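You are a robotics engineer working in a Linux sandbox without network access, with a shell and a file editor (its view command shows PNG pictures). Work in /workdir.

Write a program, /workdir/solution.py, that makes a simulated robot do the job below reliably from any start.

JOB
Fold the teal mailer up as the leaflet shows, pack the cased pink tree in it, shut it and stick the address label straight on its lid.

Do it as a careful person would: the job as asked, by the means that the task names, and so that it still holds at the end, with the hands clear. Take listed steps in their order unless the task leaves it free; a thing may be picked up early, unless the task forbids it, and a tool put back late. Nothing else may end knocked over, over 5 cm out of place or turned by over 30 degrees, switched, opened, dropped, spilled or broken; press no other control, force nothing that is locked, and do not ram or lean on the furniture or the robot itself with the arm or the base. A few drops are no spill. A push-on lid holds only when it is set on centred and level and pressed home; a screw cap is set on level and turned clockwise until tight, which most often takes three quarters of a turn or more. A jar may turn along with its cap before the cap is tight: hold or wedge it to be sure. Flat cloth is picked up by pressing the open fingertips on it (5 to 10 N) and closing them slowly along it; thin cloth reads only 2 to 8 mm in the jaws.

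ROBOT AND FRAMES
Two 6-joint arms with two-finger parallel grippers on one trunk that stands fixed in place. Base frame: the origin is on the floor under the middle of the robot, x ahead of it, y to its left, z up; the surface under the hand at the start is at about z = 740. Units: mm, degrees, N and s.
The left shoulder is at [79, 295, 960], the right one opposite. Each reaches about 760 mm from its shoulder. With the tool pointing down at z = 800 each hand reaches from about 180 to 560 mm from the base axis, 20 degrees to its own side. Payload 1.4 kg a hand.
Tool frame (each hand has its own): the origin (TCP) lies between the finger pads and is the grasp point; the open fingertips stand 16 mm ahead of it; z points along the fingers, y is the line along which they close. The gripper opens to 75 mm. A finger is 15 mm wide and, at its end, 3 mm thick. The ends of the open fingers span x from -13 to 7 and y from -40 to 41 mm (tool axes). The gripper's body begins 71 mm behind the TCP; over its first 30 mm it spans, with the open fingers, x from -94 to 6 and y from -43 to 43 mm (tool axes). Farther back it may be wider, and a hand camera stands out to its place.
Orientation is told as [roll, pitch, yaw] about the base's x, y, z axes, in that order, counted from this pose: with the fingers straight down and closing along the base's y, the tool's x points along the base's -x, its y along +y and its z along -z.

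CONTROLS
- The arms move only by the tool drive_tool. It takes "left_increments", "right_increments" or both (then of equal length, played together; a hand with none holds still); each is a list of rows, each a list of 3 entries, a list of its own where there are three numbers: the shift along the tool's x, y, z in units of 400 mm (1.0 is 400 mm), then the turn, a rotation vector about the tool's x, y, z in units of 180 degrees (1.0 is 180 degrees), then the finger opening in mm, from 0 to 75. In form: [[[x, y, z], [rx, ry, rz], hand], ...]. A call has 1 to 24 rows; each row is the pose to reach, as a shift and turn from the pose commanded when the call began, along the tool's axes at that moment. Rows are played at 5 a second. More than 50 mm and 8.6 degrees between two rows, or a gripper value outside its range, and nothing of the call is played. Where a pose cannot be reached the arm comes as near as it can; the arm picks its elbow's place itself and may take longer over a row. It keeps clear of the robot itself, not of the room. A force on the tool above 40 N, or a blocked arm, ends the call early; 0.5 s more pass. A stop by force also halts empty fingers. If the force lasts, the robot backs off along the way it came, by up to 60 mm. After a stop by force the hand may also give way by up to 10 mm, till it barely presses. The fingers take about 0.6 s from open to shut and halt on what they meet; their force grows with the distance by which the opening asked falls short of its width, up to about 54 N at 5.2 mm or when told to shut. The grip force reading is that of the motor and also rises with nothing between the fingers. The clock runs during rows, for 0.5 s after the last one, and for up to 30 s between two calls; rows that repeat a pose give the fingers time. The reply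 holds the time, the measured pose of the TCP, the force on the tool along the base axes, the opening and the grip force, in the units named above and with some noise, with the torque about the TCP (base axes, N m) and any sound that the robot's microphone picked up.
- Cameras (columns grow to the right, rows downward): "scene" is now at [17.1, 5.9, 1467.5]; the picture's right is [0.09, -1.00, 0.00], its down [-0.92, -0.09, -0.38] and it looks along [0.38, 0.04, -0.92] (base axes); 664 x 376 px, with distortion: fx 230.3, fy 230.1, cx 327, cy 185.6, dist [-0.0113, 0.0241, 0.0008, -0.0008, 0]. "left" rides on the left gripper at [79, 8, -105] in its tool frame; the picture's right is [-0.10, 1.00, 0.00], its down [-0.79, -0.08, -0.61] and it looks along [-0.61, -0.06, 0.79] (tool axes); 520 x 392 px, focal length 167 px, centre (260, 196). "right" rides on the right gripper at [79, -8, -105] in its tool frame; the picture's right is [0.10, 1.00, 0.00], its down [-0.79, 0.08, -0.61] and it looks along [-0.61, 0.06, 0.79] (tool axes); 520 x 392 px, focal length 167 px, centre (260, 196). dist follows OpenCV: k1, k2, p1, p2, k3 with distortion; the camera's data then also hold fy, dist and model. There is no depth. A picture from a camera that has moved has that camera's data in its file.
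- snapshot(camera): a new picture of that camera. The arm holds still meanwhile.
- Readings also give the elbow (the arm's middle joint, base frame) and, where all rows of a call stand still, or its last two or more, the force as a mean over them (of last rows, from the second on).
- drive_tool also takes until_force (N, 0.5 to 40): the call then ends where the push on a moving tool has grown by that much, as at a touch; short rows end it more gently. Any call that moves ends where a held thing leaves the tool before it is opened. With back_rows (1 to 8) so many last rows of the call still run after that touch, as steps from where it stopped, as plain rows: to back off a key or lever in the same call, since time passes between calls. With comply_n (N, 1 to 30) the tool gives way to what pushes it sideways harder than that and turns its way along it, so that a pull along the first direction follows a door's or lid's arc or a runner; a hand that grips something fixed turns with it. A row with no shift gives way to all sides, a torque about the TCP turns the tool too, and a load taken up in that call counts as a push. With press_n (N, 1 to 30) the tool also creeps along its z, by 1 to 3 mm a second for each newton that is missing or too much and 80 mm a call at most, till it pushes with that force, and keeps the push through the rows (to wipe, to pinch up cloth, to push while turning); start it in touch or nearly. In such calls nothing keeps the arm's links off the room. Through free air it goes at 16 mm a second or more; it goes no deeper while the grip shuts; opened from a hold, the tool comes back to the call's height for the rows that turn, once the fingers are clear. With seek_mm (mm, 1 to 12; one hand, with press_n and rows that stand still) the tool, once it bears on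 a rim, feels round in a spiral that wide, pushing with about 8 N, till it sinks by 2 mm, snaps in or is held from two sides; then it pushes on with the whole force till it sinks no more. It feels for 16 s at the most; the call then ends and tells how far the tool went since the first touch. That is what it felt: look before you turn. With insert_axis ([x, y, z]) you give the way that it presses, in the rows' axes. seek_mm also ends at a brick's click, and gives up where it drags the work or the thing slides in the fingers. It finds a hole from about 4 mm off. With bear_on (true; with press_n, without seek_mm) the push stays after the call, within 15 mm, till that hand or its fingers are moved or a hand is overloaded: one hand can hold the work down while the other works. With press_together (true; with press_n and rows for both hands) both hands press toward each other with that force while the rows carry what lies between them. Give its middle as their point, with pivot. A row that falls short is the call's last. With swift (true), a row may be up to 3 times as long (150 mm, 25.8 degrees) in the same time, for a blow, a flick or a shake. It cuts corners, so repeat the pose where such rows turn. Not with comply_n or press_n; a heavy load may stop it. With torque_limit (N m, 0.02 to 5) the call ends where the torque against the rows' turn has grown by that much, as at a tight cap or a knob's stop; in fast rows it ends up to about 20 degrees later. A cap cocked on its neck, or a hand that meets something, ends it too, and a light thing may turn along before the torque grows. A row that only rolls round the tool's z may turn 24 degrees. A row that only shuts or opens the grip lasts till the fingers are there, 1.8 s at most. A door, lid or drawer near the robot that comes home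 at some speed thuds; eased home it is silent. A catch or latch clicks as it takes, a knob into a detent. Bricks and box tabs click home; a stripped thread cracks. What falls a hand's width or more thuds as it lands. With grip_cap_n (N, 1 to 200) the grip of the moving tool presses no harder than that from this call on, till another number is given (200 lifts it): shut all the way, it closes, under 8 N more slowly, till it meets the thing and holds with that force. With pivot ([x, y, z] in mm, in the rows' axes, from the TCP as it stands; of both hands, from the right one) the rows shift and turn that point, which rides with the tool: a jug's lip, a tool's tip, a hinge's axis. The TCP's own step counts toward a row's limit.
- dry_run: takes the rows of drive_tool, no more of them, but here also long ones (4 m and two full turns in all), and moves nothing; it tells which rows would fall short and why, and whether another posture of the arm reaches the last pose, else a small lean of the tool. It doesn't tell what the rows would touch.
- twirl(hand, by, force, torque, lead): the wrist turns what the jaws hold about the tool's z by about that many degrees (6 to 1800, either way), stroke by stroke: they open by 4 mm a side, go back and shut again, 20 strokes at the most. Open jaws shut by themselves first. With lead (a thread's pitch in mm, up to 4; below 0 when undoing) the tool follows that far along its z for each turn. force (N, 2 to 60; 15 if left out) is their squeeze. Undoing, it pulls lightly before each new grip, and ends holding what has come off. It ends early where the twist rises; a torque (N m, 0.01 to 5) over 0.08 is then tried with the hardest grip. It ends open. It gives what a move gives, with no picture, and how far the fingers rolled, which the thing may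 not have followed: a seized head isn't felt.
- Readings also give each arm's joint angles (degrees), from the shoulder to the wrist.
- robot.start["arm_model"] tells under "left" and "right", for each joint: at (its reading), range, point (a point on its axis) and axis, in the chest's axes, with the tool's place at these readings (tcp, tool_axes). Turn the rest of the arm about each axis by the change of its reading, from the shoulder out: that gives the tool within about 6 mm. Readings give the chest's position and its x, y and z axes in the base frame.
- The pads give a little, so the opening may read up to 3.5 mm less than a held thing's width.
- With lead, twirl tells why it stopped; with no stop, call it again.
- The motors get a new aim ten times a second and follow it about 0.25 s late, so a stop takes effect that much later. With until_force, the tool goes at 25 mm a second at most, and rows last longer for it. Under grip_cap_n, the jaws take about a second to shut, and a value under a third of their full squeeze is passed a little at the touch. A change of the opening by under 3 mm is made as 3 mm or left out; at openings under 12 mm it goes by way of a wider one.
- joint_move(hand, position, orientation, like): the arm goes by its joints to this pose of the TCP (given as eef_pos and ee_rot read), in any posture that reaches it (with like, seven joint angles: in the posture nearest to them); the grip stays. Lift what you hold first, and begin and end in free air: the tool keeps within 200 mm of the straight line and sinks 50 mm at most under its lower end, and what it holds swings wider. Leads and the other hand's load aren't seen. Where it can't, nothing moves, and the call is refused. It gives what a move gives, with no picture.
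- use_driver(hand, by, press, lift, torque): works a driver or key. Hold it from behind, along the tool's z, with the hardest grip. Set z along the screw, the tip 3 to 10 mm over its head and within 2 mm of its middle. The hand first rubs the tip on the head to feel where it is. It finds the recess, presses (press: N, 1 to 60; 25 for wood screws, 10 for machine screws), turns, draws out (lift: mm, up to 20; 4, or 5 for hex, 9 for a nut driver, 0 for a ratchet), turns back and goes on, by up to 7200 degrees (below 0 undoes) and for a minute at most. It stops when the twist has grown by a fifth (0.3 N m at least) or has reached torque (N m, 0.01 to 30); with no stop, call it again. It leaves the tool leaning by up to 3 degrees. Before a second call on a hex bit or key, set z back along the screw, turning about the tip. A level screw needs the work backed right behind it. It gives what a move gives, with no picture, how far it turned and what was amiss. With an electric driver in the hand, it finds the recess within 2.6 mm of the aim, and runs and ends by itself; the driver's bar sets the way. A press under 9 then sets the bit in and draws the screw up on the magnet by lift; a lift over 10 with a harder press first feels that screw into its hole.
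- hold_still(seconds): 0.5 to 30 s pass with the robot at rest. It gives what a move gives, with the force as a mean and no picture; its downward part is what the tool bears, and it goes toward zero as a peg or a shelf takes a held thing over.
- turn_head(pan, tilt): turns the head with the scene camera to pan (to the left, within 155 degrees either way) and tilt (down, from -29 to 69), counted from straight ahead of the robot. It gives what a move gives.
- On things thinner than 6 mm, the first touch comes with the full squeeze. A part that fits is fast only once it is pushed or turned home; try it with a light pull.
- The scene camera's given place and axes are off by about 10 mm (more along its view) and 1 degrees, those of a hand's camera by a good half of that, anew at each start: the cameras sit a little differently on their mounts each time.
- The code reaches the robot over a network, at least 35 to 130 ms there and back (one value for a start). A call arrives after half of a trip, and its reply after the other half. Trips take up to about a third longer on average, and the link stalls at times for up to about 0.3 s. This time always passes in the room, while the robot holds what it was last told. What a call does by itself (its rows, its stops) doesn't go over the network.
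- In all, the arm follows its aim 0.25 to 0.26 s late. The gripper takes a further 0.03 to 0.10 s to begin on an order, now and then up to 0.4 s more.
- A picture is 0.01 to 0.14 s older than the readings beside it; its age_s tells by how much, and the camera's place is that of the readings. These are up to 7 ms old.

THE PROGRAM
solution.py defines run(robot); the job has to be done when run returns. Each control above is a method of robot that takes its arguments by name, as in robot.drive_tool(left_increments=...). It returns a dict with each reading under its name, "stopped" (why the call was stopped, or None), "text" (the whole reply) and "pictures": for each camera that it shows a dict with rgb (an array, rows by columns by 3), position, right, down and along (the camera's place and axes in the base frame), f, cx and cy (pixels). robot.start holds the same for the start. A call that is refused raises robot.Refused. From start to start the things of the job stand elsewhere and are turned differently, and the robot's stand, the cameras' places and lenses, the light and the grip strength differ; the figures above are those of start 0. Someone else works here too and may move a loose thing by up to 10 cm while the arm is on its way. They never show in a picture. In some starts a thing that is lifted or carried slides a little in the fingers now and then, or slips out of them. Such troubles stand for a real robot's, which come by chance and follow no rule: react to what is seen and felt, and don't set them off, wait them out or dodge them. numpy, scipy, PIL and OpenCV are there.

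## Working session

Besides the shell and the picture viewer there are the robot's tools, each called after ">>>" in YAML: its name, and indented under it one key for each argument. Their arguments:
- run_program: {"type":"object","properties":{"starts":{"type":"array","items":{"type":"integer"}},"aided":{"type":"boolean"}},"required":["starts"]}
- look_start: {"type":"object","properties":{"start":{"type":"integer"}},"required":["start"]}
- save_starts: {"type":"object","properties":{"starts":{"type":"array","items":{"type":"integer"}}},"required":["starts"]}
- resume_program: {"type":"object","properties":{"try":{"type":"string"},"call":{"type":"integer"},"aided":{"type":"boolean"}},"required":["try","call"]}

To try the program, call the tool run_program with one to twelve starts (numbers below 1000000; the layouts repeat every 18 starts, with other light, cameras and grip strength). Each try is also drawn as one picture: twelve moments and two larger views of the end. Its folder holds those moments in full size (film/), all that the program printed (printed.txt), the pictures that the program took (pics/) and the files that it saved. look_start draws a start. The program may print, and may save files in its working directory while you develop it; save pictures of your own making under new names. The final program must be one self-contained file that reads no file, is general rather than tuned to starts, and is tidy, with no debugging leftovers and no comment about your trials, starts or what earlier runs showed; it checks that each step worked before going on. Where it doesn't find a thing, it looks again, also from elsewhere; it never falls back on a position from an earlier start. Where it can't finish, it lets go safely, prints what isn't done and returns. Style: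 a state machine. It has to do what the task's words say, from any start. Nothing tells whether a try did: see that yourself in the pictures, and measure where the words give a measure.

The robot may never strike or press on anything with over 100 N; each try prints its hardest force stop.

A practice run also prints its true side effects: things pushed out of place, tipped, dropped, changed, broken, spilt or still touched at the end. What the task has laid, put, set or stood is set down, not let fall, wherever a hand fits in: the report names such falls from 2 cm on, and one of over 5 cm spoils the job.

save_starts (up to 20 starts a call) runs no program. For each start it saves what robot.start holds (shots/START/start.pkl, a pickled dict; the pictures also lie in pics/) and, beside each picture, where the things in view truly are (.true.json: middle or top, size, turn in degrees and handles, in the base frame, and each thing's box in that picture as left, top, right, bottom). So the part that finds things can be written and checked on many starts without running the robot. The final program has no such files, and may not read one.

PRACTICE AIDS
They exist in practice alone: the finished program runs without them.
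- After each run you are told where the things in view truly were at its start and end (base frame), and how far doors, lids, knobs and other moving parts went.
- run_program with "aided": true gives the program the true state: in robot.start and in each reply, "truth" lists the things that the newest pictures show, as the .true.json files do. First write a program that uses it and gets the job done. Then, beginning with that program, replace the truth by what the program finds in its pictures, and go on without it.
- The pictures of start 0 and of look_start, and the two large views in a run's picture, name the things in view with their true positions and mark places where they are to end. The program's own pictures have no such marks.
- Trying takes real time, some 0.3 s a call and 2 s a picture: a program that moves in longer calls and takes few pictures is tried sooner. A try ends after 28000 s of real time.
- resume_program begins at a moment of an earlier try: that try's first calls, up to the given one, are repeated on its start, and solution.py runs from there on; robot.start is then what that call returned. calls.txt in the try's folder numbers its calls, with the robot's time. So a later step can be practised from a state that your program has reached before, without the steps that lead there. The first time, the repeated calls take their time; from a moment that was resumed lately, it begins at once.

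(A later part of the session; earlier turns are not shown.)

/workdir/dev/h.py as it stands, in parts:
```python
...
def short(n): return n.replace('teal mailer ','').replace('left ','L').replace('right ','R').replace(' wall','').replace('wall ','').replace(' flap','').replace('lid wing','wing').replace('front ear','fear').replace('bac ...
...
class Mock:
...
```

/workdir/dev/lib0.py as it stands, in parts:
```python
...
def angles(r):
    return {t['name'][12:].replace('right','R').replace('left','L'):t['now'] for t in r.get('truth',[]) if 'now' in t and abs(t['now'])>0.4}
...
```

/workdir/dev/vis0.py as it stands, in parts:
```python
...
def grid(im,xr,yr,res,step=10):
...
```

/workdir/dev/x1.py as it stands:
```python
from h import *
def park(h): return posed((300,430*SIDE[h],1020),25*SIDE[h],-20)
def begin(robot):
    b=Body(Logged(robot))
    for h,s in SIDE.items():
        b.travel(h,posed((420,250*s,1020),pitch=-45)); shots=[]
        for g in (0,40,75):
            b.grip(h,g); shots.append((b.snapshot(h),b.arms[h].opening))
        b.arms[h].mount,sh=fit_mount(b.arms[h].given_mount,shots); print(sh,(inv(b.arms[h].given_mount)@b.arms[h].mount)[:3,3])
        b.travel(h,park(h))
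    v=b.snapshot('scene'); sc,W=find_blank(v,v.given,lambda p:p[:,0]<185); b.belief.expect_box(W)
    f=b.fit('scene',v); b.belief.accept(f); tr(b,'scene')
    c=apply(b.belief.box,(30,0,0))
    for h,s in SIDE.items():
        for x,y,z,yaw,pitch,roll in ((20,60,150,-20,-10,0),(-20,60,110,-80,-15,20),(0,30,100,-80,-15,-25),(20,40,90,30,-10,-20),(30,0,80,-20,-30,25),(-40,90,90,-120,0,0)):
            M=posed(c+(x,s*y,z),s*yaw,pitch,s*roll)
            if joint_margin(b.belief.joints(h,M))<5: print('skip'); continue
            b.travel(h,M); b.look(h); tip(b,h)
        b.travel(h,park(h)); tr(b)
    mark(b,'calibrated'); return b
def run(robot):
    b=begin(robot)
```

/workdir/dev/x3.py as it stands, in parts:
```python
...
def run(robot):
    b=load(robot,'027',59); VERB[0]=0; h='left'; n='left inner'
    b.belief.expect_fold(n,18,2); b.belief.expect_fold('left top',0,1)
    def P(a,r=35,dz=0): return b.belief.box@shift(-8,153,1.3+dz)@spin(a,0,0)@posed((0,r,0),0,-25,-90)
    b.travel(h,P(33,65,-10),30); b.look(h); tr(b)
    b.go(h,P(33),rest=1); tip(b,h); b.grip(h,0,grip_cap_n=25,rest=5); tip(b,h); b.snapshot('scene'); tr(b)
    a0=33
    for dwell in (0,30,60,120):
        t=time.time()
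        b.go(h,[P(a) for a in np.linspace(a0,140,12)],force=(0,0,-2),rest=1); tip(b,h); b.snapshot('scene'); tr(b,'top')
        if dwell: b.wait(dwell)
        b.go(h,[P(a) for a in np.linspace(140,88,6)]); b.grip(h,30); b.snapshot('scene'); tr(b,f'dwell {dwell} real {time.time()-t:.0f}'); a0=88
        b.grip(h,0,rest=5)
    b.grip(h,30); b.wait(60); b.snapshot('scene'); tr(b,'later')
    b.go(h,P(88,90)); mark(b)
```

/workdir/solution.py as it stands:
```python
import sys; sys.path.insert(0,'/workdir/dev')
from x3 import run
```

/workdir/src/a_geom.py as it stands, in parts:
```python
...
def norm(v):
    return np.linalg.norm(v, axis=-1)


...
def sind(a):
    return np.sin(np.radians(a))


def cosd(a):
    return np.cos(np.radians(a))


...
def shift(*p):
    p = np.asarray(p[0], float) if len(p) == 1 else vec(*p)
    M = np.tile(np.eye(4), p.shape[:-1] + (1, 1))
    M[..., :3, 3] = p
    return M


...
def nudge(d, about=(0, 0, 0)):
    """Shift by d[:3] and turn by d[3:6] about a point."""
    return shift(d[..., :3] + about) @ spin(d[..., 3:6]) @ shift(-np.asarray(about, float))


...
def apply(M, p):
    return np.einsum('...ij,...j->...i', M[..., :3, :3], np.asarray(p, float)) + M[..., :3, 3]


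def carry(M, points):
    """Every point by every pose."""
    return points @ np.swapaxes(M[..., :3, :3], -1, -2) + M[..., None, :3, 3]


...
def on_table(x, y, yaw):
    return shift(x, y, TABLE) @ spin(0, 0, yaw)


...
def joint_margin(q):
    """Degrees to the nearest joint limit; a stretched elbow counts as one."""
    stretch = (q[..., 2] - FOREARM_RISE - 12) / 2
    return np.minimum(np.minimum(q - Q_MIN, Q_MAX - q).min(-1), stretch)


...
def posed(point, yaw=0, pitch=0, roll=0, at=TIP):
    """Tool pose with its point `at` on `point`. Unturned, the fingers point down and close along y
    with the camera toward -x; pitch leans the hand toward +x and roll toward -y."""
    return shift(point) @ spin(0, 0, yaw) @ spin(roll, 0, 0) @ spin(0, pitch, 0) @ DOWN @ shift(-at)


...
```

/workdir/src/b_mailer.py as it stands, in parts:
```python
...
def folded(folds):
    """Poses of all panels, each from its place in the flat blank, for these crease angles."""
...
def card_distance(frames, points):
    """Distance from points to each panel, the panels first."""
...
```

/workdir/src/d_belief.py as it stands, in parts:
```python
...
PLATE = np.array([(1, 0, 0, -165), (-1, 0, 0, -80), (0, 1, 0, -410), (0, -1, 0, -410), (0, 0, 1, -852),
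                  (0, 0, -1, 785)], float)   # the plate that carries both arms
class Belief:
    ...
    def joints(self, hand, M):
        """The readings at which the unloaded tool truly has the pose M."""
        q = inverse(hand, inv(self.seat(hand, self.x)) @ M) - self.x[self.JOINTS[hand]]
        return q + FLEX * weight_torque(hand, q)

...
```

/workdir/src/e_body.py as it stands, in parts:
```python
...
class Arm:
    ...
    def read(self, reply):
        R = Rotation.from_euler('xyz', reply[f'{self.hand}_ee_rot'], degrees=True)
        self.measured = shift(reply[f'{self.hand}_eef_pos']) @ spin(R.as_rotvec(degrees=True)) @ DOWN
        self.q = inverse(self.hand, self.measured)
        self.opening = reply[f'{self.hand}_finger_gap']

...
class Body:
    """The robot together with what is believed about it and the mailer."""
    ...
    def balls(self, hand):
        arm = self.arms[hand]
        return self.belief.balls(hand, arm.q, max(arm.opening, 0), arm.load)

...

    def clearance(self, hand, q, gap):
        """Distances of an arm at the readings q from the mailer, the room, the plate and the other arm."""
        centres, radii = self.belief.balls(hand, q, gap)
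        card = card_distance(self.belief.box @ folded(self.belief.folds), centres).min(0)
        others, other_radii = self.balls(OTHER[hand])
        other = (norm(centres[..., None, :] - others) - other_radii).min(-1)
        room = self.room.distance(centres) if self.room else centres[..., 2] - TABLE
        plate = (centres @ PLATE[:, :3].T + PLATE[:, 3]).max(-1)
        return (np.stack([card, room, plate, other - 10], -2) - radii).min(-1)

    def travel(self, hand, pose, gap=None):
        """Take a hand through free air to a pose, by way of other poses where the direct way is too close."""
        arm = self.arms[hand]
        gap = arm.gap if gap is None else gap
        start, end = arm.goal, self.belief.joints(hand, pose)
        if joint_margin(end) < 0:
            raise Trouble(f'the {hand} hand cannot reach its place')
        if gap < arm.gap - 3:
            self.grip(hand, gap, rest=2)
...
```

View /workdir/w/a.png

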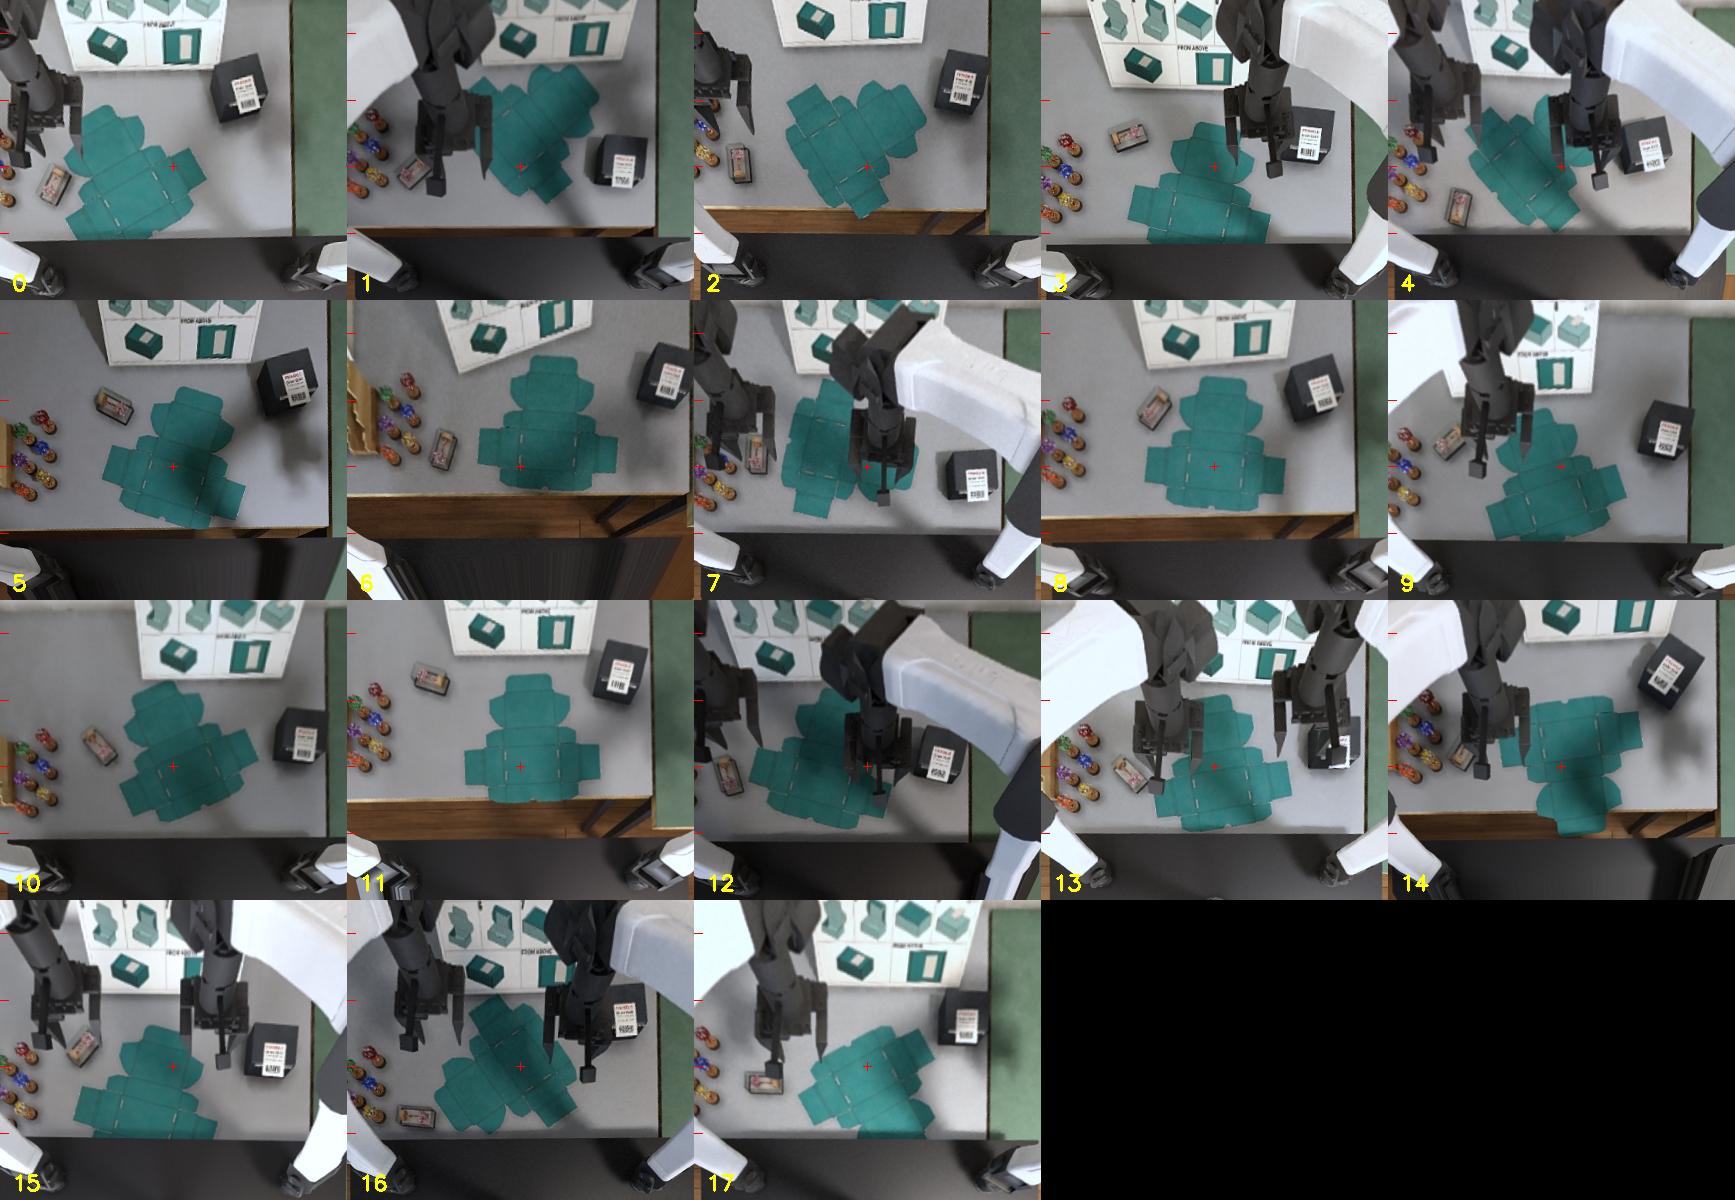

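```bash
cd /workdir; cat > src/f_plan.py <<'E'
from e_body import *

# ---------------------------------------------------------------------------
# Choosing how a hand is turned. Paths are written for the left hand in the mailer's
# frame; for the right hand they are mirrored.
# ---------------------------------------------------------------------------

MIRROR = {'left': np.eye(4), 'right': np.diag([1.0, -1.0, 1.0, 1.0])}
SAME_SIDE = {'left': np.arange(len(PANELS)),
             'right': np.array([INDEX[' '.join(OTHER.get(word, word) for word in p.name.split())] for p in PANELS])}
FINGER_DEPTH = np.tile(16 - FINGER_BALLS[:, 2], 2)
ROOM_NEEDED = np.r_[np.interp(FINGER_DEPTH, (3, 11, 22, 68), (-3, -1.5, 0, 4)), np.full(len(BODY_BALLS), 6),
                    np.full(sum(map(len, ARM_BALLS)), 12)]
TIP_CORNERS = np.array([(x, y, 16.0) for x in (-8, 6) for y in (-1.7, 1.7)])
TURNS = np.array([posed((0, 0, 0), yaw, pitch, roll, at=np.zeros(3))
                  for yaw in range(-180, 180, 15) for pitch in range(-60, 61, 10) for roll in range(-60, 61, 10)
                  if np.hypot(pitch, roll) < 66])


def creased(folds, **angles):
    folds = folds.copy()
    for name, angle in angles.items():
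        folds[INDEX[name.replace('_', ' ')]] = angle
    return folds


def frame_of(name, folds):
    return folded(folds)[INDEX[name]]


def poking(point, direction, turns=TURNS):
    """Poses of a shut hand, turned every way, whose foremost corner touches a point."""
    corners = carry(turns, TIP_CORNERS)
    depth = corners @ direction
    weight = np.exp(depth - depth.max(-1, keepdims=True))
    middle = (corners * weight[..., None]).sum(-2) / weight.sum(-1, keepdims=True)
    return shift(point - middle - (depth.max(-1) - middle @ direction)[..., None] * direction) @ turns


class Path:
    """Stages of a move, each with the poses that the tool could take, its opening and the crease angles.
    The fingers may touch the panels named. A free path may change from one way to another."""

    def __init__(self, stages, touching=(), free=False, bias=0.0):
        poses, gaps, folds = zip(*stages)
        self.poses = np.array(np.broadcast_arrays(*poses)).reshape(len(stages), -1, 4, 4)
        self.gaps, self.folds = np.array(gaps, float), np.array(folds)
        self.touching, self.free, self.bias = [INDEX[name] for name in touching], free, bias


class Plan:
    """The best way along a path for a hand and a pose of the mailer; its slack is below 0 where it is too tight."""

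    def __init__(self, body, hand, path, box, others, passing=()):
        self.hand, self.path, self.belief = hand, path, body.belief
        q = body.belief.joints(hand, box @ MIRROR[hand] @ path.poses @ MIRROR[hand])
        slack = joint_margin(q) - 4
        cost = np.full(slack.shape, 1e6) - 1e3 * np.minimum(slack, 0)
        for i, (gap, folds) in enumerate(zip(path.gaps, path.folds)):
            ways = np.flatnonzero((slack[i] if path.free else slack.min(0)) > -2)
            if not len(ways):
                self.slack, self.cost = min(slack.max(1).min(), -2), 1e6
                return
            centres, radii = body.belief.balls(hand, q[i, ways], gap)
            card = card_distance(box @ folded(folds[SAME_SIDE[hand]]), centres)
            card[SAME_SIDE[hand][path.touching], :, :FINGERS] = 99
            for state in passing:
                card = np.minimum(card, card_distance(box @ folded(state), centres))
            spare = np.stack([card.min(0), *body.distances(centres, others)], -2) - radii - ROOM_NEEDED
            spare = np.c_[spare.reshape(len(ways), -1), slack[i, ways]]
            slack[i, ways] = spare.min(1)
            cost[i, ways] = np.exp(-np.maximum(spare, -30) / 3).sum(1) + 3 * np.exp(-spare[:, -1] / 8)
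        cost += path.bias
        self.ways = self.smoothest(cost) if path.free else np.full(len(cost), cost.sum(0).argmin())
        stages = np.arange(len(cost))
        self.local, self.q = path.poses[stages, self.ways], q[stages, self.ways]
        self.slack, self.cost = slack[stages, self.ways].min(), cost[stages, self.ways].mean()

    def smoothest(self, cost):
        """The cheapest sequence of ways that turns little from stage to stage."""
        kept = np.argsort(cost, 1)[:, :500]
        turns = [self.path.poses[i, ways, :3, :3].reshape(-1, 9) for i, ways in enumerate(kept)]
        total, back = cost[0, kept[0]], []
        for i in range(1, len(cost)):
            angle = np.degrees(np.arccos(np.clip((turns[i] @ turns[i - 1].T - 1) / 2, -1, 1)))
            sums = total + (angle / 12) ** 2 + 1e3 * (angle > 27)
            back.append(sums.argmin(1))
            total = sums.min(1) + cost[i, kept[i]]
        choice = [total.argmin()]
        for link in back[::-1]:
            choice.append(link[choice[-1]])
        return kept[np.arange(len(cost)), choice[::-1]]

    @property
    def poses(self):
        """The poses in the room, for the place where the mailer is now believed to be."""
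        return self.belief.box @ MIRROR[self.hand] @ self.local @ MIRROR[self.hand]
E
python3 - <<'E'
import re
p='/workdir/src/e_body.py'; s=open(p).read()
old=s[s.index("    def clearance(self"):s.index("    def travel(self")]
new='''    def distances(self, centres, others):
        """Distances of points from the room, the plate and the other arm's balls."""
        room = self.room.distance(centres) if self.room else centres[..., 2] - TABLE
        plate = (centres @ PLATE[:, :3].T + PLATE[:, 3]).max(-1)
        squares = norm(centres)[..., None] ** 2 + norm(others[0]) ** 2 - 2 * centres @ others[0].T
        return room, plate, (np.sqrt(np.maximum(squares, 0)) - others[1]).min(-1) - 10

    def clearance(self, hand, q, gap):
        """Distances of an arm at the readings q from the mailer, the room, the plate and the other arm."""
        centres, radii = self.belief.balls(hand, q, gap)
        card = card_distance(self.belief.box @ folded(self.belief.folds), centres).min(0)
        return (np.stack([card, *self.distances(centres, self.balls(OTHER[hand]))], -2) - radii).min(-1)

'''
open(p,'w').write(s.replace(old,new))
E
cat > src/g_paths.py <<'E'
from f_plan import *

# ---------------------------------------------------------------------------
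# The paths that fold the mailer
# ---------------------------------------------------------------------------

OVERBEND = 138.0   # card keeps about six tenths of a bend, so a wall bent this far stands nearly upright


def finger_corner(side, gap):
    return HEEL + (0, side * 0.52 * gap, 0)


def pinch_path(folds, point, yaw, inner, span, crease, touching, pitches, top=55):
    """One finger presses on `point`, the other takes an edge `span` away; the hand rolls over and the
    edge rises with it. `inner` is the side of the tool that the pressing finger is on."""
    def stage(roll, height, gap):
        pose = posed(np.add(point, (0, 0, height + 2.5 * sind(roll))), yaw, np.array(pitches), -inner * roll,
                     finger_corner(inner, gap))
        return pose, gap, creased(folds, **{crease: max(roll, folds[INDEX[crease.replace('_', ' ')]])})

    wide, tight = min(75, (span + 6) / 1.04), (span - 1) / 1.04
    return Path([stage(-3, 40, wide), stage(-3, 6, wide), stage(-3, 0, wide)]
                + [stage(roll, 0, tight) for roll in np.linspace(10, top, 4)], touching)


def front_pinch(folds):
    return pinch_path(folds, (-53, 45, CARD), -90, 1, 63.6, 'front', ('bottom', 'front', 'left front ear'),
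                      (-10, -20, -30, -40))


def back_pinch(folds):
    return pinch_path(folds, (52, 99, CARD), -90, -1, 61.5, 'back',
                      ('left outer', 'bottom', 'back', 'left back ear', 'left wing'), (-20, -30, -40))


def side_pinch(folds):
    return pinch_path(folds, (-10, 141, CARD), 0, -1, 67.5, 'left_inner', ('left outer', 'left top', 'left inner'),
                      (-10, -20, -30, -40))


def front_roll(folds):
    """The hand takes the raised front wall and turns with it."""
    def stage(angle, depth, gap, wall):
        hold = posed((-59 - depth, 30, CARD / 2), -90, np.array([-15, -25, -35, -45]), 90)
        return frame_of('front', creased(folds, front=angle)) @ hold, gap, creased(folds, front=wall)

    rest = folds[INDEX['front']]
    first = max(rest, 45)
    return Path([stage(first, 75, 56, rest), stage(first, 36, 56, rest)]
                + [stage(a, 36, 3, a) for a in np.linspace(first, OVERBEND, 8)]
                + [stage(a, 36, 3, a) for a in np.linspace(OVERBEND, 86, 5)[1:]] + [stage(86, 80, 30, 84)],
                ('front', 'left front ear'))


def back_roll(folds):
    """The hand takes a wing and carries the lid round the back wall's crease, so that the lid stays straight."""
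    pitch, bend = [a.ravel() for a in np.meshgrid((-35, -45, -55, -65, -75, -85), (0, 10, 20))]

    def stage(angle, back_off, gap):
        state = creased(folds, back=angle)
        wing = nudge(vec(0, 0, 0, bend * np.clip((90 - angle) / 60, 0, 1), 0, 0), (0, 76.5, CARD / 2))
        hold = posed((186, 100, CARD / 2), -90, pitch, -90) @ shift(0, 0, -back_off)
        return frame_of('lid', state) @ wing @ hold, gap, state

    rest = folds[INDEX['back']]
    return Path([stage(rest, 50, 36), stage(rest, 0, 36)]
                + [stage(a, 0, 3) for a in np.linspace(rest, OVERBEND, 12)]
                + [stage(a, 0, 3) for a in np.linspace(OVERBEND, 85, 6)[1:]] + [stage(85, 50, 36)],
                ('left wing', 'lid', 'tuck'), bias=bend / 10)


def ear_poke(folds, wall):
    """A fingertip pushes an ear round its crease."""
    name = f'left {wall} ear'

    def stage(angle, away):
        state = creased(folds, **{name: angle})
        M = frame_of(name, state)
        return poking(apply(M, (81 if wall == 'back' else -81, 124, -away)), M[:3, 2]), 0, state

    rest = folds[INDEX[name]]
    return Path([stage(rest, 14)] + [stage(a, 0) for a in np.linspace(rest, OVERBEND, 8)], free=True)


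def side_roll(folds):
    """A finger sweeps the side up and over the ears; then the hand straddles the double wall."""
    def stage(outer, top, inner, reach, lean, gap, away=0):
        state = creased(folds, left_outer=outer, left_top=top, left_inner=inner)
        point = apply(frame_of('left inner', state), (-8, 153 + reach, -away))
        return posed(point, 0, np.array([-10, -20, -30, -40]), -lean, finger_corner(-1, gap)), gap, state

    rest = folds[[INDEX['left outer'], INDEX['left top'], INDEX['left inner']]]
    return Path([stage(*rest, 80, 45, 0, 2), stage(*rest, 62, 50, 0, 12), stage(*rest, 44, 52, 0, 8),
                 stage(10, 5, 30, 42, 52, 0, 2), stage(25, 8, 32, 38, 45, 0, 2), stage(45, 12, 34, 35, 35, 0, 2),
                 stage(65, 18, 36, 33, 22, 0, 2), stage(82, 25, 40, 32, 15, 30, 2), stage(89, 40, 50, 32, 15, 50),
                 stage(89, 55, 60, 32, 15, 44), stage(89, 70, 72, 32, 8, 33), stage(89, 85, 83, 36, 0, 22),
                 stage(90, 90, 90, 38, 0, 10)],
                ('left outer', 'left top', 'left inner', 'left front ear', 'left back ear'))


def hold_path(folds, points, touching):
    """The shut fingers come down on one of the points and stay there."""
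    turns = TURNS[TURNS[:, 2, 2] < -cosd(52)]
    poses = np.concatenate([poking(np.array([x, y, CARD]), np.array([0, 0, -1.0]), turns) for x, y in points])
    return Path([(shift(0, 0, 12) @ poses, 0, folds), (poses, 0, folds)], touching)
E
cat > dev/t14.py <<'E'
from h import *
from g_paths import *
from x1 import park
import time
b=Body(Mock()); far=(np.array([[0,0,9000.]]),np.array([1.]))
F=np.zeros(17); U=creased(F,front=82,back=82); E=creased(U,left_front_ear=82,left_back_ear=82,right_front_ear=82,right_back_ear=82)
P={'fpinch':front_pinch(F),'froll':front_roll(creased(F,front=26)),'bpinch':back_pinch(creased(F,front=82)),'broll':back_roll(creased(F,front=82,back=24)),
 'spinch':side_pinch(E),'sroll':side_roll(creased(E,left_inner=24))}
def table(p,xs=(260,300,340,380,420,460),yaws=range(-45,76,15),ys=(-60,0,60)):
    print('   yaw',*[' '.join(f'{a:3d}' for a in yaws)+' |' for y in ys])
    for x in xs:
        print(f'{x:6d}',*[' '.join((lambda s:f'{s:3.0f}' if s>-1.99 else '  .')(Plan(b,'left',p,on_table(x,y,a),far).slack) for a in yaws)+' |' for y in ys])
if __name__=='__main__':
  for n,p in P.items():
    t=time.time(); print(n); table(p); print(time.time()-t)
E
cd dev; python3 t14.py
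```

```text
fpinch
   yaw -45 -30 -15   0  15  30  45  60  75 | -45 -30 -15   0  15  30  45  60  75 | -45 -30 -15   0  15  30  45  60  75 |
   260   .   .   .   .   .   .   .   .   . |   .   .   .   .   .   .   .   .   . |   .   .   .   .   .   .   .   .   . |
   300   .   .   .   .   .   .   .   .   . |   .   .   .   .   .   .   .   .   . |   .   .   .   .   .   .   .   .   . |
   340   .   .   .   2   2   .   .   .   . |   .   .   .   2   2   .   .   .   . |   .   .   .   2   2   .   .   .   . |
   380   .   .   .   2   2   2   2   2   0 |   .   .   .   2   2   2   2   2   2 |   .   .   .   1   2   2   2   2   2 |
   420   .   .   .   .   2   2   2   2   2 |   .   .   .   .   2   2   2   2   2 |   .   .   .   .   2   2   2   2   2 |
   460   .   .   .   .   2   2   2   2   2 |   .   .   .   .   2   2   2   2   2 |   .   .   .   .   2   2   2   2   2 |
1.77937650680542
froll
   yaw -45 -30 -15   0  15  30  45  60  75 | -45 -30 -15   0  15  30  45  60  75 | -45 -30 -15   0  15  30  45  60  75 |
   260   .   .   .   .   .   .   .   .   . |   .   .   .   .   .   .   .   .   . |   .   .   .   .   .   .   .   .   . |
   300   .   .   .   .   .   .   .   .   . |   .   .   .   .   .   .   .   .   . |   .   .   .   .   .   .   .   .   . |
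   340   .   .   .   .   .   .   .   .   . |   .   .   .   .   .   .   .   .   . |   .   .   .   .   .   .   .   .   . |
   380   .   .   .   .   .   .   .   .   . |   .   .   .   .   .   .   .   .   . |   .   .   .   .   .   .   .   .   . |
   420   .   .   .   2  -2  -2   .  -2   . |   .   .   .   2   2  -2   .  -2   6 |   .   .   .   .   1  -2   .   4   6 |
   460   .   .   .   .   6   6   6   6   . |   .   .   .   .   5   7   6   6   3 |   .   .   .   .   5   7   7   7   6 |
1.8433034420013428
bpinch
   yaw -45 -30 -15   0  15  30  45  60  75 | -45 -30 -15   0  15  30  45  60  75 | -45 -30 -15   0  15  30  45  60  75 |
   260   2   2   2   .   .   .   .   .   . |   2   2   2   .   .   .   .   .   . |   2   2   .   .   .   .   .   .   . |
   300   .   2   2   2   .   .   .   .   . |   2   2   2   2   .   .   .   .   . |   2   2   2   2   .   .   .   .   . |
   340   .   1   2   2   2   2   .   .   . |   .   2   2   2   2   2   .   .   . |   2   2   2   2   2   2   .   .   . |
   380   .   .   2   2   2   2   2   .   . |   .   .   2   2   2   2   2   .   . |   .   2   2   2   2   2   2   .   . |
   420   .   .   .   2   2   2   2   2   0 |   .   .   1   2   2   2   2   2   2 |   .   .   2   2   2   2   2   2   2 |
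   460   .   .   .   2   2   2   2   2   2 |   .   .   .   2   2   2   2   2   2 |   .   .   .   2   2   2   2   2   2 |
2.8490843772888184
broll
   yaw -45 -30 -15   0  15  30  45  60  75 | -45 -30 -15   0  15  30  45  60  75 | -45 -30 -15   0  15  30  45  60  75 |
   260   .   .   .   .   .   .   .   .   . |   .   .   .   .   .   .   .   .   . |   .   .   .   .   .   .   .   .   . |
   300   .   .   .   .   .   .   .   .   . |   .   .   .   .   .   .   .   .   . |   .   .   .   .   .   .   .   .   . |
   340   .   .   .   .   .   .   .   .   . |   .   .   .   .   .   .   .   .   . |   .   .   .   .   .   .   .   .   . |
   380   .   .   .   .   .   5   .   .   . |   .   .   .   .   .   2   .   .   . |   .   .   .   .   .   .   .   .   . |
   420   .   .   .   .   .  -2   4   .   . |   .   .   .   .   .   6   8   .   . |   .   .   .   .   .   .   4   .   . |
   460   .   .   .   .   .   3  10  16   4 |   .   .   .   .   .   .   8  12   4 |   .   .   .   .   .   .  10  11   6 |
3.752642869949341
spinch
   yaw -45 -30 -15   0  15  30  45  60  75 | -45 -30 -15   0  15  30  45  60  75 | -45 -30 -15   0  15  30  45  60  75 |
   260   .   .   .   .   .   .   .   .   . |   .   .   .   .   .   .   .   .   . |   .   .   .   .   .   .   .   .   . |
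   300   .   .   .   .   .   .   .   .   . |   .   .   .   .   .   .   .   .   . |   .   .   .   .   .   .   .   .   . |
   340   .   .   .   .   .   .   .   .   . |   .   .   .   .   .   .   .   .   . |   .   .   .   .   .   .   .   .   . |
   380   .   .   .   .   .   .   .   .   . |   .   .   .   .   .   .   .   .   . |   .   .   .   .   .   .   .   .   . |
   420   .   .   .   .   .   .   .   .   . |   .   .   .   .   .   .   .   .   . |   .   .   .   .   .   .   .   .   . |
   460   .   .   .   .   .   .   .   .   . |   .   .   .   .   .   .   .   .   . |   .   .   .   .   .   .   .   .   . |
1.9118940830230713
sroll
   yaw -45 -30 -15   0  15  30  45  60  75 | -45 -30 -15   0  15  30  45  60  75 | -45 -30 -15   0  15  30  45  60  75 |
   260  12   .   .   .   .   .   .   .   . |  12   .   .   .   .   .   .   .   . |  12   .   .   .   .   .   .   .   . |
   300  12  12   2   .   .   .   .   .   . |  12  12   1   .   .   .   .   .   . |  12  12   .   .   .   .   .   .   . |
   340   9  12  12  12   .   .   .   .   . |   9  12  12   9   .   .   .   .   . |   9  12  12   3   .   .   .   .   . |
   380   9   9  12  11   .   .   .   .   . |   9  12  12   6   .   .   .   .   . |   5  12  12  12   .   .   .   .   . |
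   420   0   9   9  12  12   .   .   .   . |   .   9  12  12  12   .   .   .   . |   .   9  12  12  11   .   .   .   . |
   460   .   9   9  12  12   .   .   .   . |   .   9   9  12  12   1   .   .   . |   .   9   9  12   9   6   .   .   . |
3.3650360107421875
```

```bash
cd /workdir/dev; cat > ex.py <<'E'
from h import *
from g_paths import *
BN=['fing']*FINGERS+['body']*16+['motor']+['wrist']*3+['brack']*4+['cam']+['upper']*5+['fore']*5+['link']*3
def why(b,hand,p,box,others,ways=None,passing=()):
    q=b.belief.joints(hand,box@MIRROR[hand]@p.poses@MIRROR[hand])
    for w in ([None] if p.free else range(q.shape[1]) if ways is None else ways):
        out=[]
        for i in range(len(q)):
            qq=q[i,ways[i] if p.free else w]; m=np.minimum(qq-Q_MIN,Q_MAX-qq); m[2]=min(m[2],(qq[2]-FOREARM_RISE-12)/2)
            c,r=b.belief.balls(hand,qq,p.gaps[i]); card=card_distance(box@folded(p.folds[i][SAME_SIDE[hand]]),c); card[SAME_SIDE[hand][p.touching],:FINGERS]=99
            for st in passing: card=np.minimum(card,card_distance(box@folded(st),c))
            sp=np.stack([card.min(0),*b.distances(c,others)])-r-ROOM_NEEDED; k,j=np.unravel_index(sp.argmin(),sp.shape)
            if m.min()<4: out.append(f'{i}:J{m.argmin()+1}={qq[m.argmin()]:.0f}')
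            elif sp.min()<0: out.append(f"{i}:{BN[j]}-{[short(PANELS[card[:,j].argmin()].name),'room','plate','other'][k]}{sp.min():.0f}")
        print('  way',w,*out)
def ypr(M):
    R=(M@DOWN)[...,:3,:3]; return Rotation.from_matrix(R).as_euler('ZXY',degrees=True)[...,[0,2,1]]
E
cat > t15.py <<'E'
from t14 import *
from ex import *
for n,W in (('fpinch',(300,0,0)),('fpinch',(340,0,30)),('froll',(340,0,0)),('froll',(380,0,0)),('froll',(380,0,30)),('froll',(380,0,60)),('spinch',(380,0,0)),('spinch',(380,0,-30))):
    print(n,W); why(b,'left',P[n],on_table(*W),far)
print('broll'); why(b,'left',P['broll'],on_table(340,0,20),far,[0,1,2,3,4,5,7,9,11,15,17])
E
python3 t15.py
```

```text
fpinch (300, 0, 0)
  way 0 0:fing-plate-18 1:fing-plate-18 2:fing-plate-18 6:J4=85
  way 1 0:fing-plate-18 1:fing-plate-19 2:fing-plate-19
  way 2 0:fing-plate-17 1:fing-plate-19 2:fing-plate-19
  way 3 0:fing-plate-18 1:fing-plate-19 2:fing-plate-19
fpinch (340, 0, 30)
  way 0 1:cam-plate-11 2:cam-plate-11
  way 1 0:cam-plate-8 1:cam-plate-19 2:cam-plate-19
  way 2 0:cam-plate-25 1:cam-plate-25 2:cam-plate-25 3:cam-plate-8
  way 3 0:cam-plate-29 1:cam-plate-29 2:cam-plate-29 3:cam-plate-17 4:cam-plate-4
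froll (340, 0, 0)
  way 0 0:fing-plate-40 1:wrist-plate-34 2:wrist-plate-34 3:wrist-plate-9 9:J4=92
  way 1 0:fing-plate-40 1:body-plate-34 2:body-plate-34 3:body-plate-11
  way 2 0:fing-plate-38 1:body-plate-37 2:body-plate-37 3:body-plate-13
  way 3 0:J3=172 1:J4=-88 2:J4=-88 3:body-plate-13
froll (380, 0, 0)
  way 0 0:body-plate-16 1:wrist-plate-13 2:wrist-plate-13 9:J4=112
  way 1 0:body-plate-19 1:wrist-plate-15 2:wrist-plate-15 9:J4=95
  way 2 0:body-plate-16 1:wrist-plate-13 2:wrist-plate-13
  way 3 0:body-plate-16 1:wrist-plate-12 2:wrist-plate-12
froll (380, 0, 30)
  way 0 0:cam-plate-16 1:cam-plate-26 2:cam-plate-26 3:cam-plate-4
  way 1 0:cam-plate-31 1:cam-plate-21 2:cam-plate-21 3:cam-plate-2
  way 2 0:cam-plate-36 1:wrist-plate-19 2:wrist-plate-19
  way 3 0:cam-plate-23 1:wrist-plate-27 2:wrist-plate-27 3:wrist-plate-2
froll (380, 0, 60)
  way 0 0:J4=101 1:J4=85 2:J4=85 3:cam-plate-10
  way 1 0:cam-plate-31 1:cam-plate-29 2:cam-plate-29 3:cam-plate-18 4:cam-plate-6
  way 2 0:cam-plate-44 1:cam-plate-31 2:cam-plate-31 3:cam-plate-22 4:cam-plate-12 5:cam-plate-2 13:cam-plate-1 14:cam-plate-3
  way 3 0:cam-plate-42 1:cam-plate-28 2:cam-plate-28 3:cam-plate-22 4:cam-plate-15 5:cam-plate-7 13:cam-plate-7 14:cam-plate-8
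spinch (380, 0, 0)
  way 0 3:link-lid-15 4:link-tuck-36 5:link-lid-34 6:link-lid-30
  way 1 4:fing-Lfear-3 5:fing-Lfear-17 6:fing-Lbear-10
  way 2 4:fing-Lfear-2 5:fing-Lfear-14 6:fing-Lfear-13
  way 3 4:fing-Lfear-3 5:fing-Lfear-17 6:fing-Lfear-17
spinch (380, 0, -30)
  way 0 3:body-Lwing-7 4:link-tuck-28 5:link-tuck-47 6:link-lid-44
  way 1 4:fing-Lfear-3 5:fing-Lfear-17 6:link-lid-14
  way 2 4:fing-Lfear-2 5:fing-Lfear-14 6:fing-Lfear-13
  way 3 4:fing-Lfear-3 5:fing-Lfear-17 6:fing-Lfear-17
broll
  way 0 0:J3=-69 1:J3=-45 2:J3=-45 3:J4=117 4:J4=93 13:cam-plate-13
  way 1 0:J3=-42 1:J4=122 2:J4=122 3:J4=105 13:J3=172
  way 2 0:J4=125 1:J4=116 2:J4=116 12:J3=176 13:J3=179 14:J3=175
  way 3 0:J4=111 11:J3=174 12:J3=181 13:J4=-131 14:J3=181 15:J3=174
  way 4 0:link-room-3 11:J4=-92 12:J4=-127 13:J4=-156 14:J4=-126 15:J4=-91
  way 5 0:J5=3 1:cam-room-9 2:cam-room-9 3:cam-room-1 9:J4=-93 10:J4=-107 11:J4=-127 12:J4=-149 13:J4=-165 14:J4=-148 15:J4=-126 16:J4=-106 17:J4=-92
  way 7 0:J4=119 1:J4=111 2:J4=111 3:J4=85 13:J3=172
  way 9 11:J3=174 12:J3=181 13:J4=-131 14:J3=181 15:J3=174
  way 11 8:J4=-84 9:J4=-93 10:J4=-107 11:J4=-127 12:J4=-149 13:J4=-165 14:J4=-148 15:J4=-126 16:J4=-106 17:J4=-92
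  way 15 11:J3=174 12:J3=181 13:J4=-131 14:J3=181 15:J3=174
  way 17 8:J4=-85 9:J4=-93 10:J4=-107 11:J4=-127 12:J4=-149 13:J4=-165 14:J4=-148 15:J4=-126 16:J4=-106 17:J4=-92 18:J4=-84
```

```bash
cd /workdir; python3 - <<'E'
p='/workdir/src/g_paths.py'; s=open(p).read()
s=s.replace('''def pinch_path(folds, point, yaw, inner, span, crease, touching, pitches, top=55):''','''def choices(*options):
    return [grid.ravel() for grid in np.meshgrid(*options)]


def pinch_path(folds, point, yaw, inner, span, crease, touching, pitches, top=55):''')
s=s.replace('''    return pinch_path(folds, (-53, 45, CARD), -90, 1, 63.6, 'front', ('bottom', 'front', 'left front ear'),
                      (-10, -20, -30, -40))''','''    along, pitch = choices((-40, 45), (-5, -15, -25, -35))
    return pinch_path(folds, vec(-53, along, CARD), -90, 1, 63.6, 'front',
                      ('bottom', 'front', 'left front ear', 'right front ear'), pitch)''')
s=s.replace('''        hold = posed((-59 - depth, 30, CARD / 2), -90, np.array([-15, -25, -35, -45]), 90)''','''        hold = posed(vec(-59 - depth, along, CARD / 2), -90, pitch, 90)''')
s=s.replace('''    rest = folds[INDEX['front']]
    first = max(rest, 45)''','''    along, pitch = choices((-50, -25, 25, 50), (-5, -15, -25, -35, -45))
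    rest = folds[INDEX['front']]
    first = max(rest, 50)''')
s=s.replace("('front', 'left front ear'))","('front', 'left front ear', 'right front ear'))")
s=s.replace("def back_roll(folds):","def back_roll(folds, last=OVERBEND):")
s=s.replace("[a.ravel() for a in np.meshgrid((-35, -45, -55, -65, -75, -85), (0, 10, 20))]","choices((-25, -35, -45, -55, -65, -75), (0, 10, 20))")
s=s.replace('''np.linspace(rest, OVERBEND, 12)]
                + [stage(a, 0, 3) for a in np.linspace(OVERBEND, 85, 6)[1:]] + [stage(85, 50, 36)],''','''np.linspace(rest, last, 12)]
                + [stage(a, 0, 3) for a in np.linspace(last, 0.62 * last, 6)[1:]] + [stage(0.62 * last, 50, 36)],''')
s=s.replace("(-20, -30, -40))\n\n\ndef side","(-15, -25, -35))\n\n\ndef side").replace("(-10, -20, -30, -40))\n\n\ndef front_roll","(-5, -15, -25, -35), 45)\n\n\ndef front_roll")
open(p,'w').write(s)
E
cat > dev/t15.py <<'E'
from t14 import *
def table(p,xs=(300,330,360,390,420,450),yaws=range(-180,180,15),ys=(-70,70),hand='left'):
    ch=lambda s:'.' if s<0 else str(int(min(s,9)))
    print('    ',*[''.join('|' if a%90==0 else ' ' for a in yaws)+'  ' for y in ys for m in (0,1)])
    P2=copy.copy(p); P2.poses=MIRROR['right']@p.poses@MIRROR['right']; P2.folds=p.folds[:,SAME_SIDE['right']]; P2.touching=list(SAME_SIDE['right'][p.touching])
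    for x in xs: print(x,'',*[''.join(ch(Plan(b,hand,pp,on_table(x,y,a),far).slack) for a in yaws)+'  ' for pp in (p,P2) for y in ys])
for n,p in {'fpinch':front_pinch(F),'froll':front_roll(creased(F,front=26)),'bpinch':back_pinch(creased(F,front=82)),'broll':back_roll(creased(F,front=82,back=24)),'broll1':back_roll(creased(F,front=82,back=24),100),'broll2':back_roll(creased(F,front=82,back=60)),'spinch':side_pinch(F)}.items():
    print(n); table(p)
E
cd dev; time python3 t15.py
```

```text
fpinch
     |     |     |     |        |     |     |     |        |     |     |     |        |     |     |     |       
300  ..................11..1.   ...............011111111   111111................11   1111111.............1111  
330  ............1111111.....   ............111111111111   111111................11   11111111...........11111  
360  ............1111111.....   ............111111111111   111111.................1   11111111............1111  
390  .............111111.....   0............11111111111   111111..................   11111111............1111  
420  .............111111.....   1............111111111.1   111111..................   11111111............11.1  
450  .............111110.....   1............11111111...   .11111..................   11111110............1...  
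froll
     |     |     |     |        |     |     |     |        |     |     |     |        |     |     |     |       
300  ........................   ........................   ..0763..................   ..99999.................  
330  ........................   .................3......   .25195..................   .6999991................  
360  ........................   ...............995......   ..9995..................   ..999993................  
390  .............355........   .............6949.......   .39999..................   ..999995................  
420  ............36916.......   .............969498.....   ..9699..................   ..999994................  
450  .............9999.......   .............999997.....   ..9999..................   ..999999................  
bpinch
     |     |     |     |        |     |     |     |        |     |     |     |        |     |     |     |       
300  ..........212...........   .........1111...........   ........................   ........................  
330  ..........22221.........   .........112111.........   2.......................   2.......................  
360  ...........22222........   .........1121111........   22......................   .2.......11.............  
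390  ...........222221.......   ..........1111111.......   .21.....................   .21.....11..............  
420  ............222222......   ...........12222211.....   .221....................   .221..1121..............  
450  ............222222......   ............2222222.....   .222222.................   .02222222...............  
broll
     |     |     |     |        |     |     |     |        |     |     |     |        |     |     |     |       
300  ........................   ........................   ........................   ........................  
330  ........................   ........................   ........................   ........................  
360  ........................   ........................   ........................   ........................  
390  ..............5.........   ........................   ........................   ........................  
420  ..............03........   ...............2........   ........................   ........................  
450  ..............399.......   ...............6513.....   ........................   ........................  
broll1
     |     |     |     |        |     |     |     |        |     |     |     |        |     |     |     |       
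300  ............81291.......   .............036........   ........................   ........................  
330  ............9.797.......   .............9045.......   ........................   ........................  
360  ..............799.......   .............96.3.......   ........................   ........................  
390  ..............7991......   .............83091......   ........................   ........................  
420  ..............1999......   ..............9499......   ........................   ........................  
450  .............01999......   ..............9499......   ........................   ........................  
broll2
     |     |     |     |        |     |     |     |        |     |     |     |        |     |     |     |       
300  ...........0............   ........................   ........................   ........................  
330  ...........8............   ........................   2.......................   ........................  
360  ............19..........   ........................   .533....................   ..331...................  
390  ............399.........   ..............4.........   26997...................   ..997...................  
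420  ............0993........   ...............3........   39999...................   .09992..................  
450  ............72995.......   .............149213.....   398992..................   ..59990.................  
spinch
     |     |     |     |        |     |     |     |        |     |     |     |        |     |     |     |       
300  ......1111111...........   .11.111111111...........   ........................   ............111.11......  
330  ......1111111...........   .1...11111111...........   ........................   ............110.........  
360  .......111111...........   ......11111111..........   ........................   ...........111..........  
390  .......1111111..........   .......11111111.........   ........................   ...11.....1111..........  
420  ........111111..........   .......111111111........   .....1111.1.............   .....11111111...........  
450  ........111111..........   ........11111111........   ......11111.............   .....11111111...........  
real	0m53.438s
user	0m52.965s
sys	0m0.102s
```

```bash
cd /workdir/dev; cat > t15.py <<'E'
from t14 import *
from ex import *
U2=creased(U,left_inner=20,right_inner=20)
for wall,f in (('front',U2),('back',creased(U2,left_front_ear=82)),('back',U2)):
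  p=ear_poke(f,wall); print(wall)
  for W in ((300,0,0),(360,0,-30),(360,0,0),(360,0,30),(420,0,-30),(420,0,0),(420,0,30)):
    t=time.time(); pl=Plan(b,'left',p,on_table(*W),far); print(W,f'{pl.slack:.1f} {pl.cost:.1f} t={time.time()-t:.1f}',*(['%.0f,%.0f,%.0f'%tuple(v) for v in ypr(pl.local)[[0,3,5,7,8]]] if pl.cost<1e6 else []))
    if -9<pl.slack<0 and pl.cost<1e6: why(b,'left',p,on_table(*W),far,pl.ways)
E
time python3 t15.py
```

```text
front
(300, 0, 0) -3.0 4.3 t=2.6 90,40,10 90,30,-10 75,30,-10 75,30,-10 75,30,-10
  way None 0:fing-Linner-0 1:fing-Lfear-3
(360, 0, -30) 2.4 1.4 t=2.8 60,0,-60 60,0,-60 30,-20,-60 30,-0,-60 15,-10,-60
(360, 0, 0) 1.0 2.8 t=3.1 90,30,-20 90,30,-20 75,30,-20 75,30,-20 75,30,-20
(360, 0, 30) -1.1 4.3 t=2.7 -120,20,0 -120,-10,30 -135,-30,30 -135,-50,20 -135,-50,20
  way None 1:fing-Lfear-1
(420, 0, -30) 3.2 1.4 t=2.3 45,-20,-60 45,-20,-60 30,-20,-60 30,-0,-60 15,-10,-60
(420, 0, 0) 2.9 1.7 t=2.5 45,-40,-30 45,-20,-40 45,-0,-40 45,20,-40 45,20,-40
(420, 0, 30) 1.4 2.2 t=2.6 -150,10,20 -150,0,40 -150,-20,40 -150,-40,40 -150,-40,40
back
(300, 0, 0) 3.1 1.3 t=2.5 15,30,-40 30,30,-40 45,20,-40 60,20,-40 60,10,-40
(360, 0, -30) -2.8 3.4 t=1.9 45,20,-50 45,20,-50 45,10,-50 45,10,-50 45,10,-50
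  way None 1:fing-Lbear-3 2:fing-Lbear-1
(360, 0, 0) 0.8 1.6 t=2.3 15,20,-50 15,20,-50 15,0,-50 15,-10,-60 30,-0,-60
(360, 0, 30) 3.3 1.7 t=2.5 -0,20,-50 -0,10,-50 30,20,-50 45,10,-50 45,10,-50
(420, 0, -30) -1.9 4.0 t=1.9 60,20,-50 60,20,-50 60,20,-40 60,10,-40 60,10,-40
  way None 1:fing-Lbear-2 2:fing-Lbear-2
(420, 0, 0) 0.3 2.0 t=1.9 -15,-10,-60 -0,0,-60 -0,-20,-60 15,-10,-60 30,-0,-60
(420, 0, 30) 3.3 1.4 t=2.3 -0,20,-50 15,20,-50 30,10,-50 45,10,-50 45,10,-50
back
(300, 0, 0) 3.3 1.4 t=2.5 -0,20,-50 15,20,-50 30,10,-50 45,10,-50 45,10,-50
(360, 0, -30) -2.8 3.2 t=2.1 45,20,-50 45,20,-50 45,10,-50 45,0,-50 45,0,-50
  way None 1:fing-Lbear-3 2:fing-Lbear-1
(360, 0, 0) 0.8 1.6 t=2.3 15,20,-50 15,20,-50 15,0,-50 15,-10,-60 30,-0,-60
(360, 0, 30) 3.1 1.6 t=3.0 -0,20,-50 -0,10,-50 15,0,-50 15,-20,-50 15,-30,-50
(420, 0, -30) -1.9 3.9 t=1.8 60,20,-50 60,20,-50 60,10,-50 60,10,-50 60,10,-50
  way None 1:fing-Lbear-2 2:fing-Lbear-2
(420, 0, 0) 0.8 1.7 t=2.3 15,10,-50 15,10,-50 15,-10,-50 15,-30,-50 15,-30,-50
(420, 0, 30) 3.1 1.3 t=2.5 -0,20,-50 15,20,-50 15,0,-50 15,-20,-50 15,-30,-50
real	0m53.438s
user	0m54.049s
sys	0m0.882s
```

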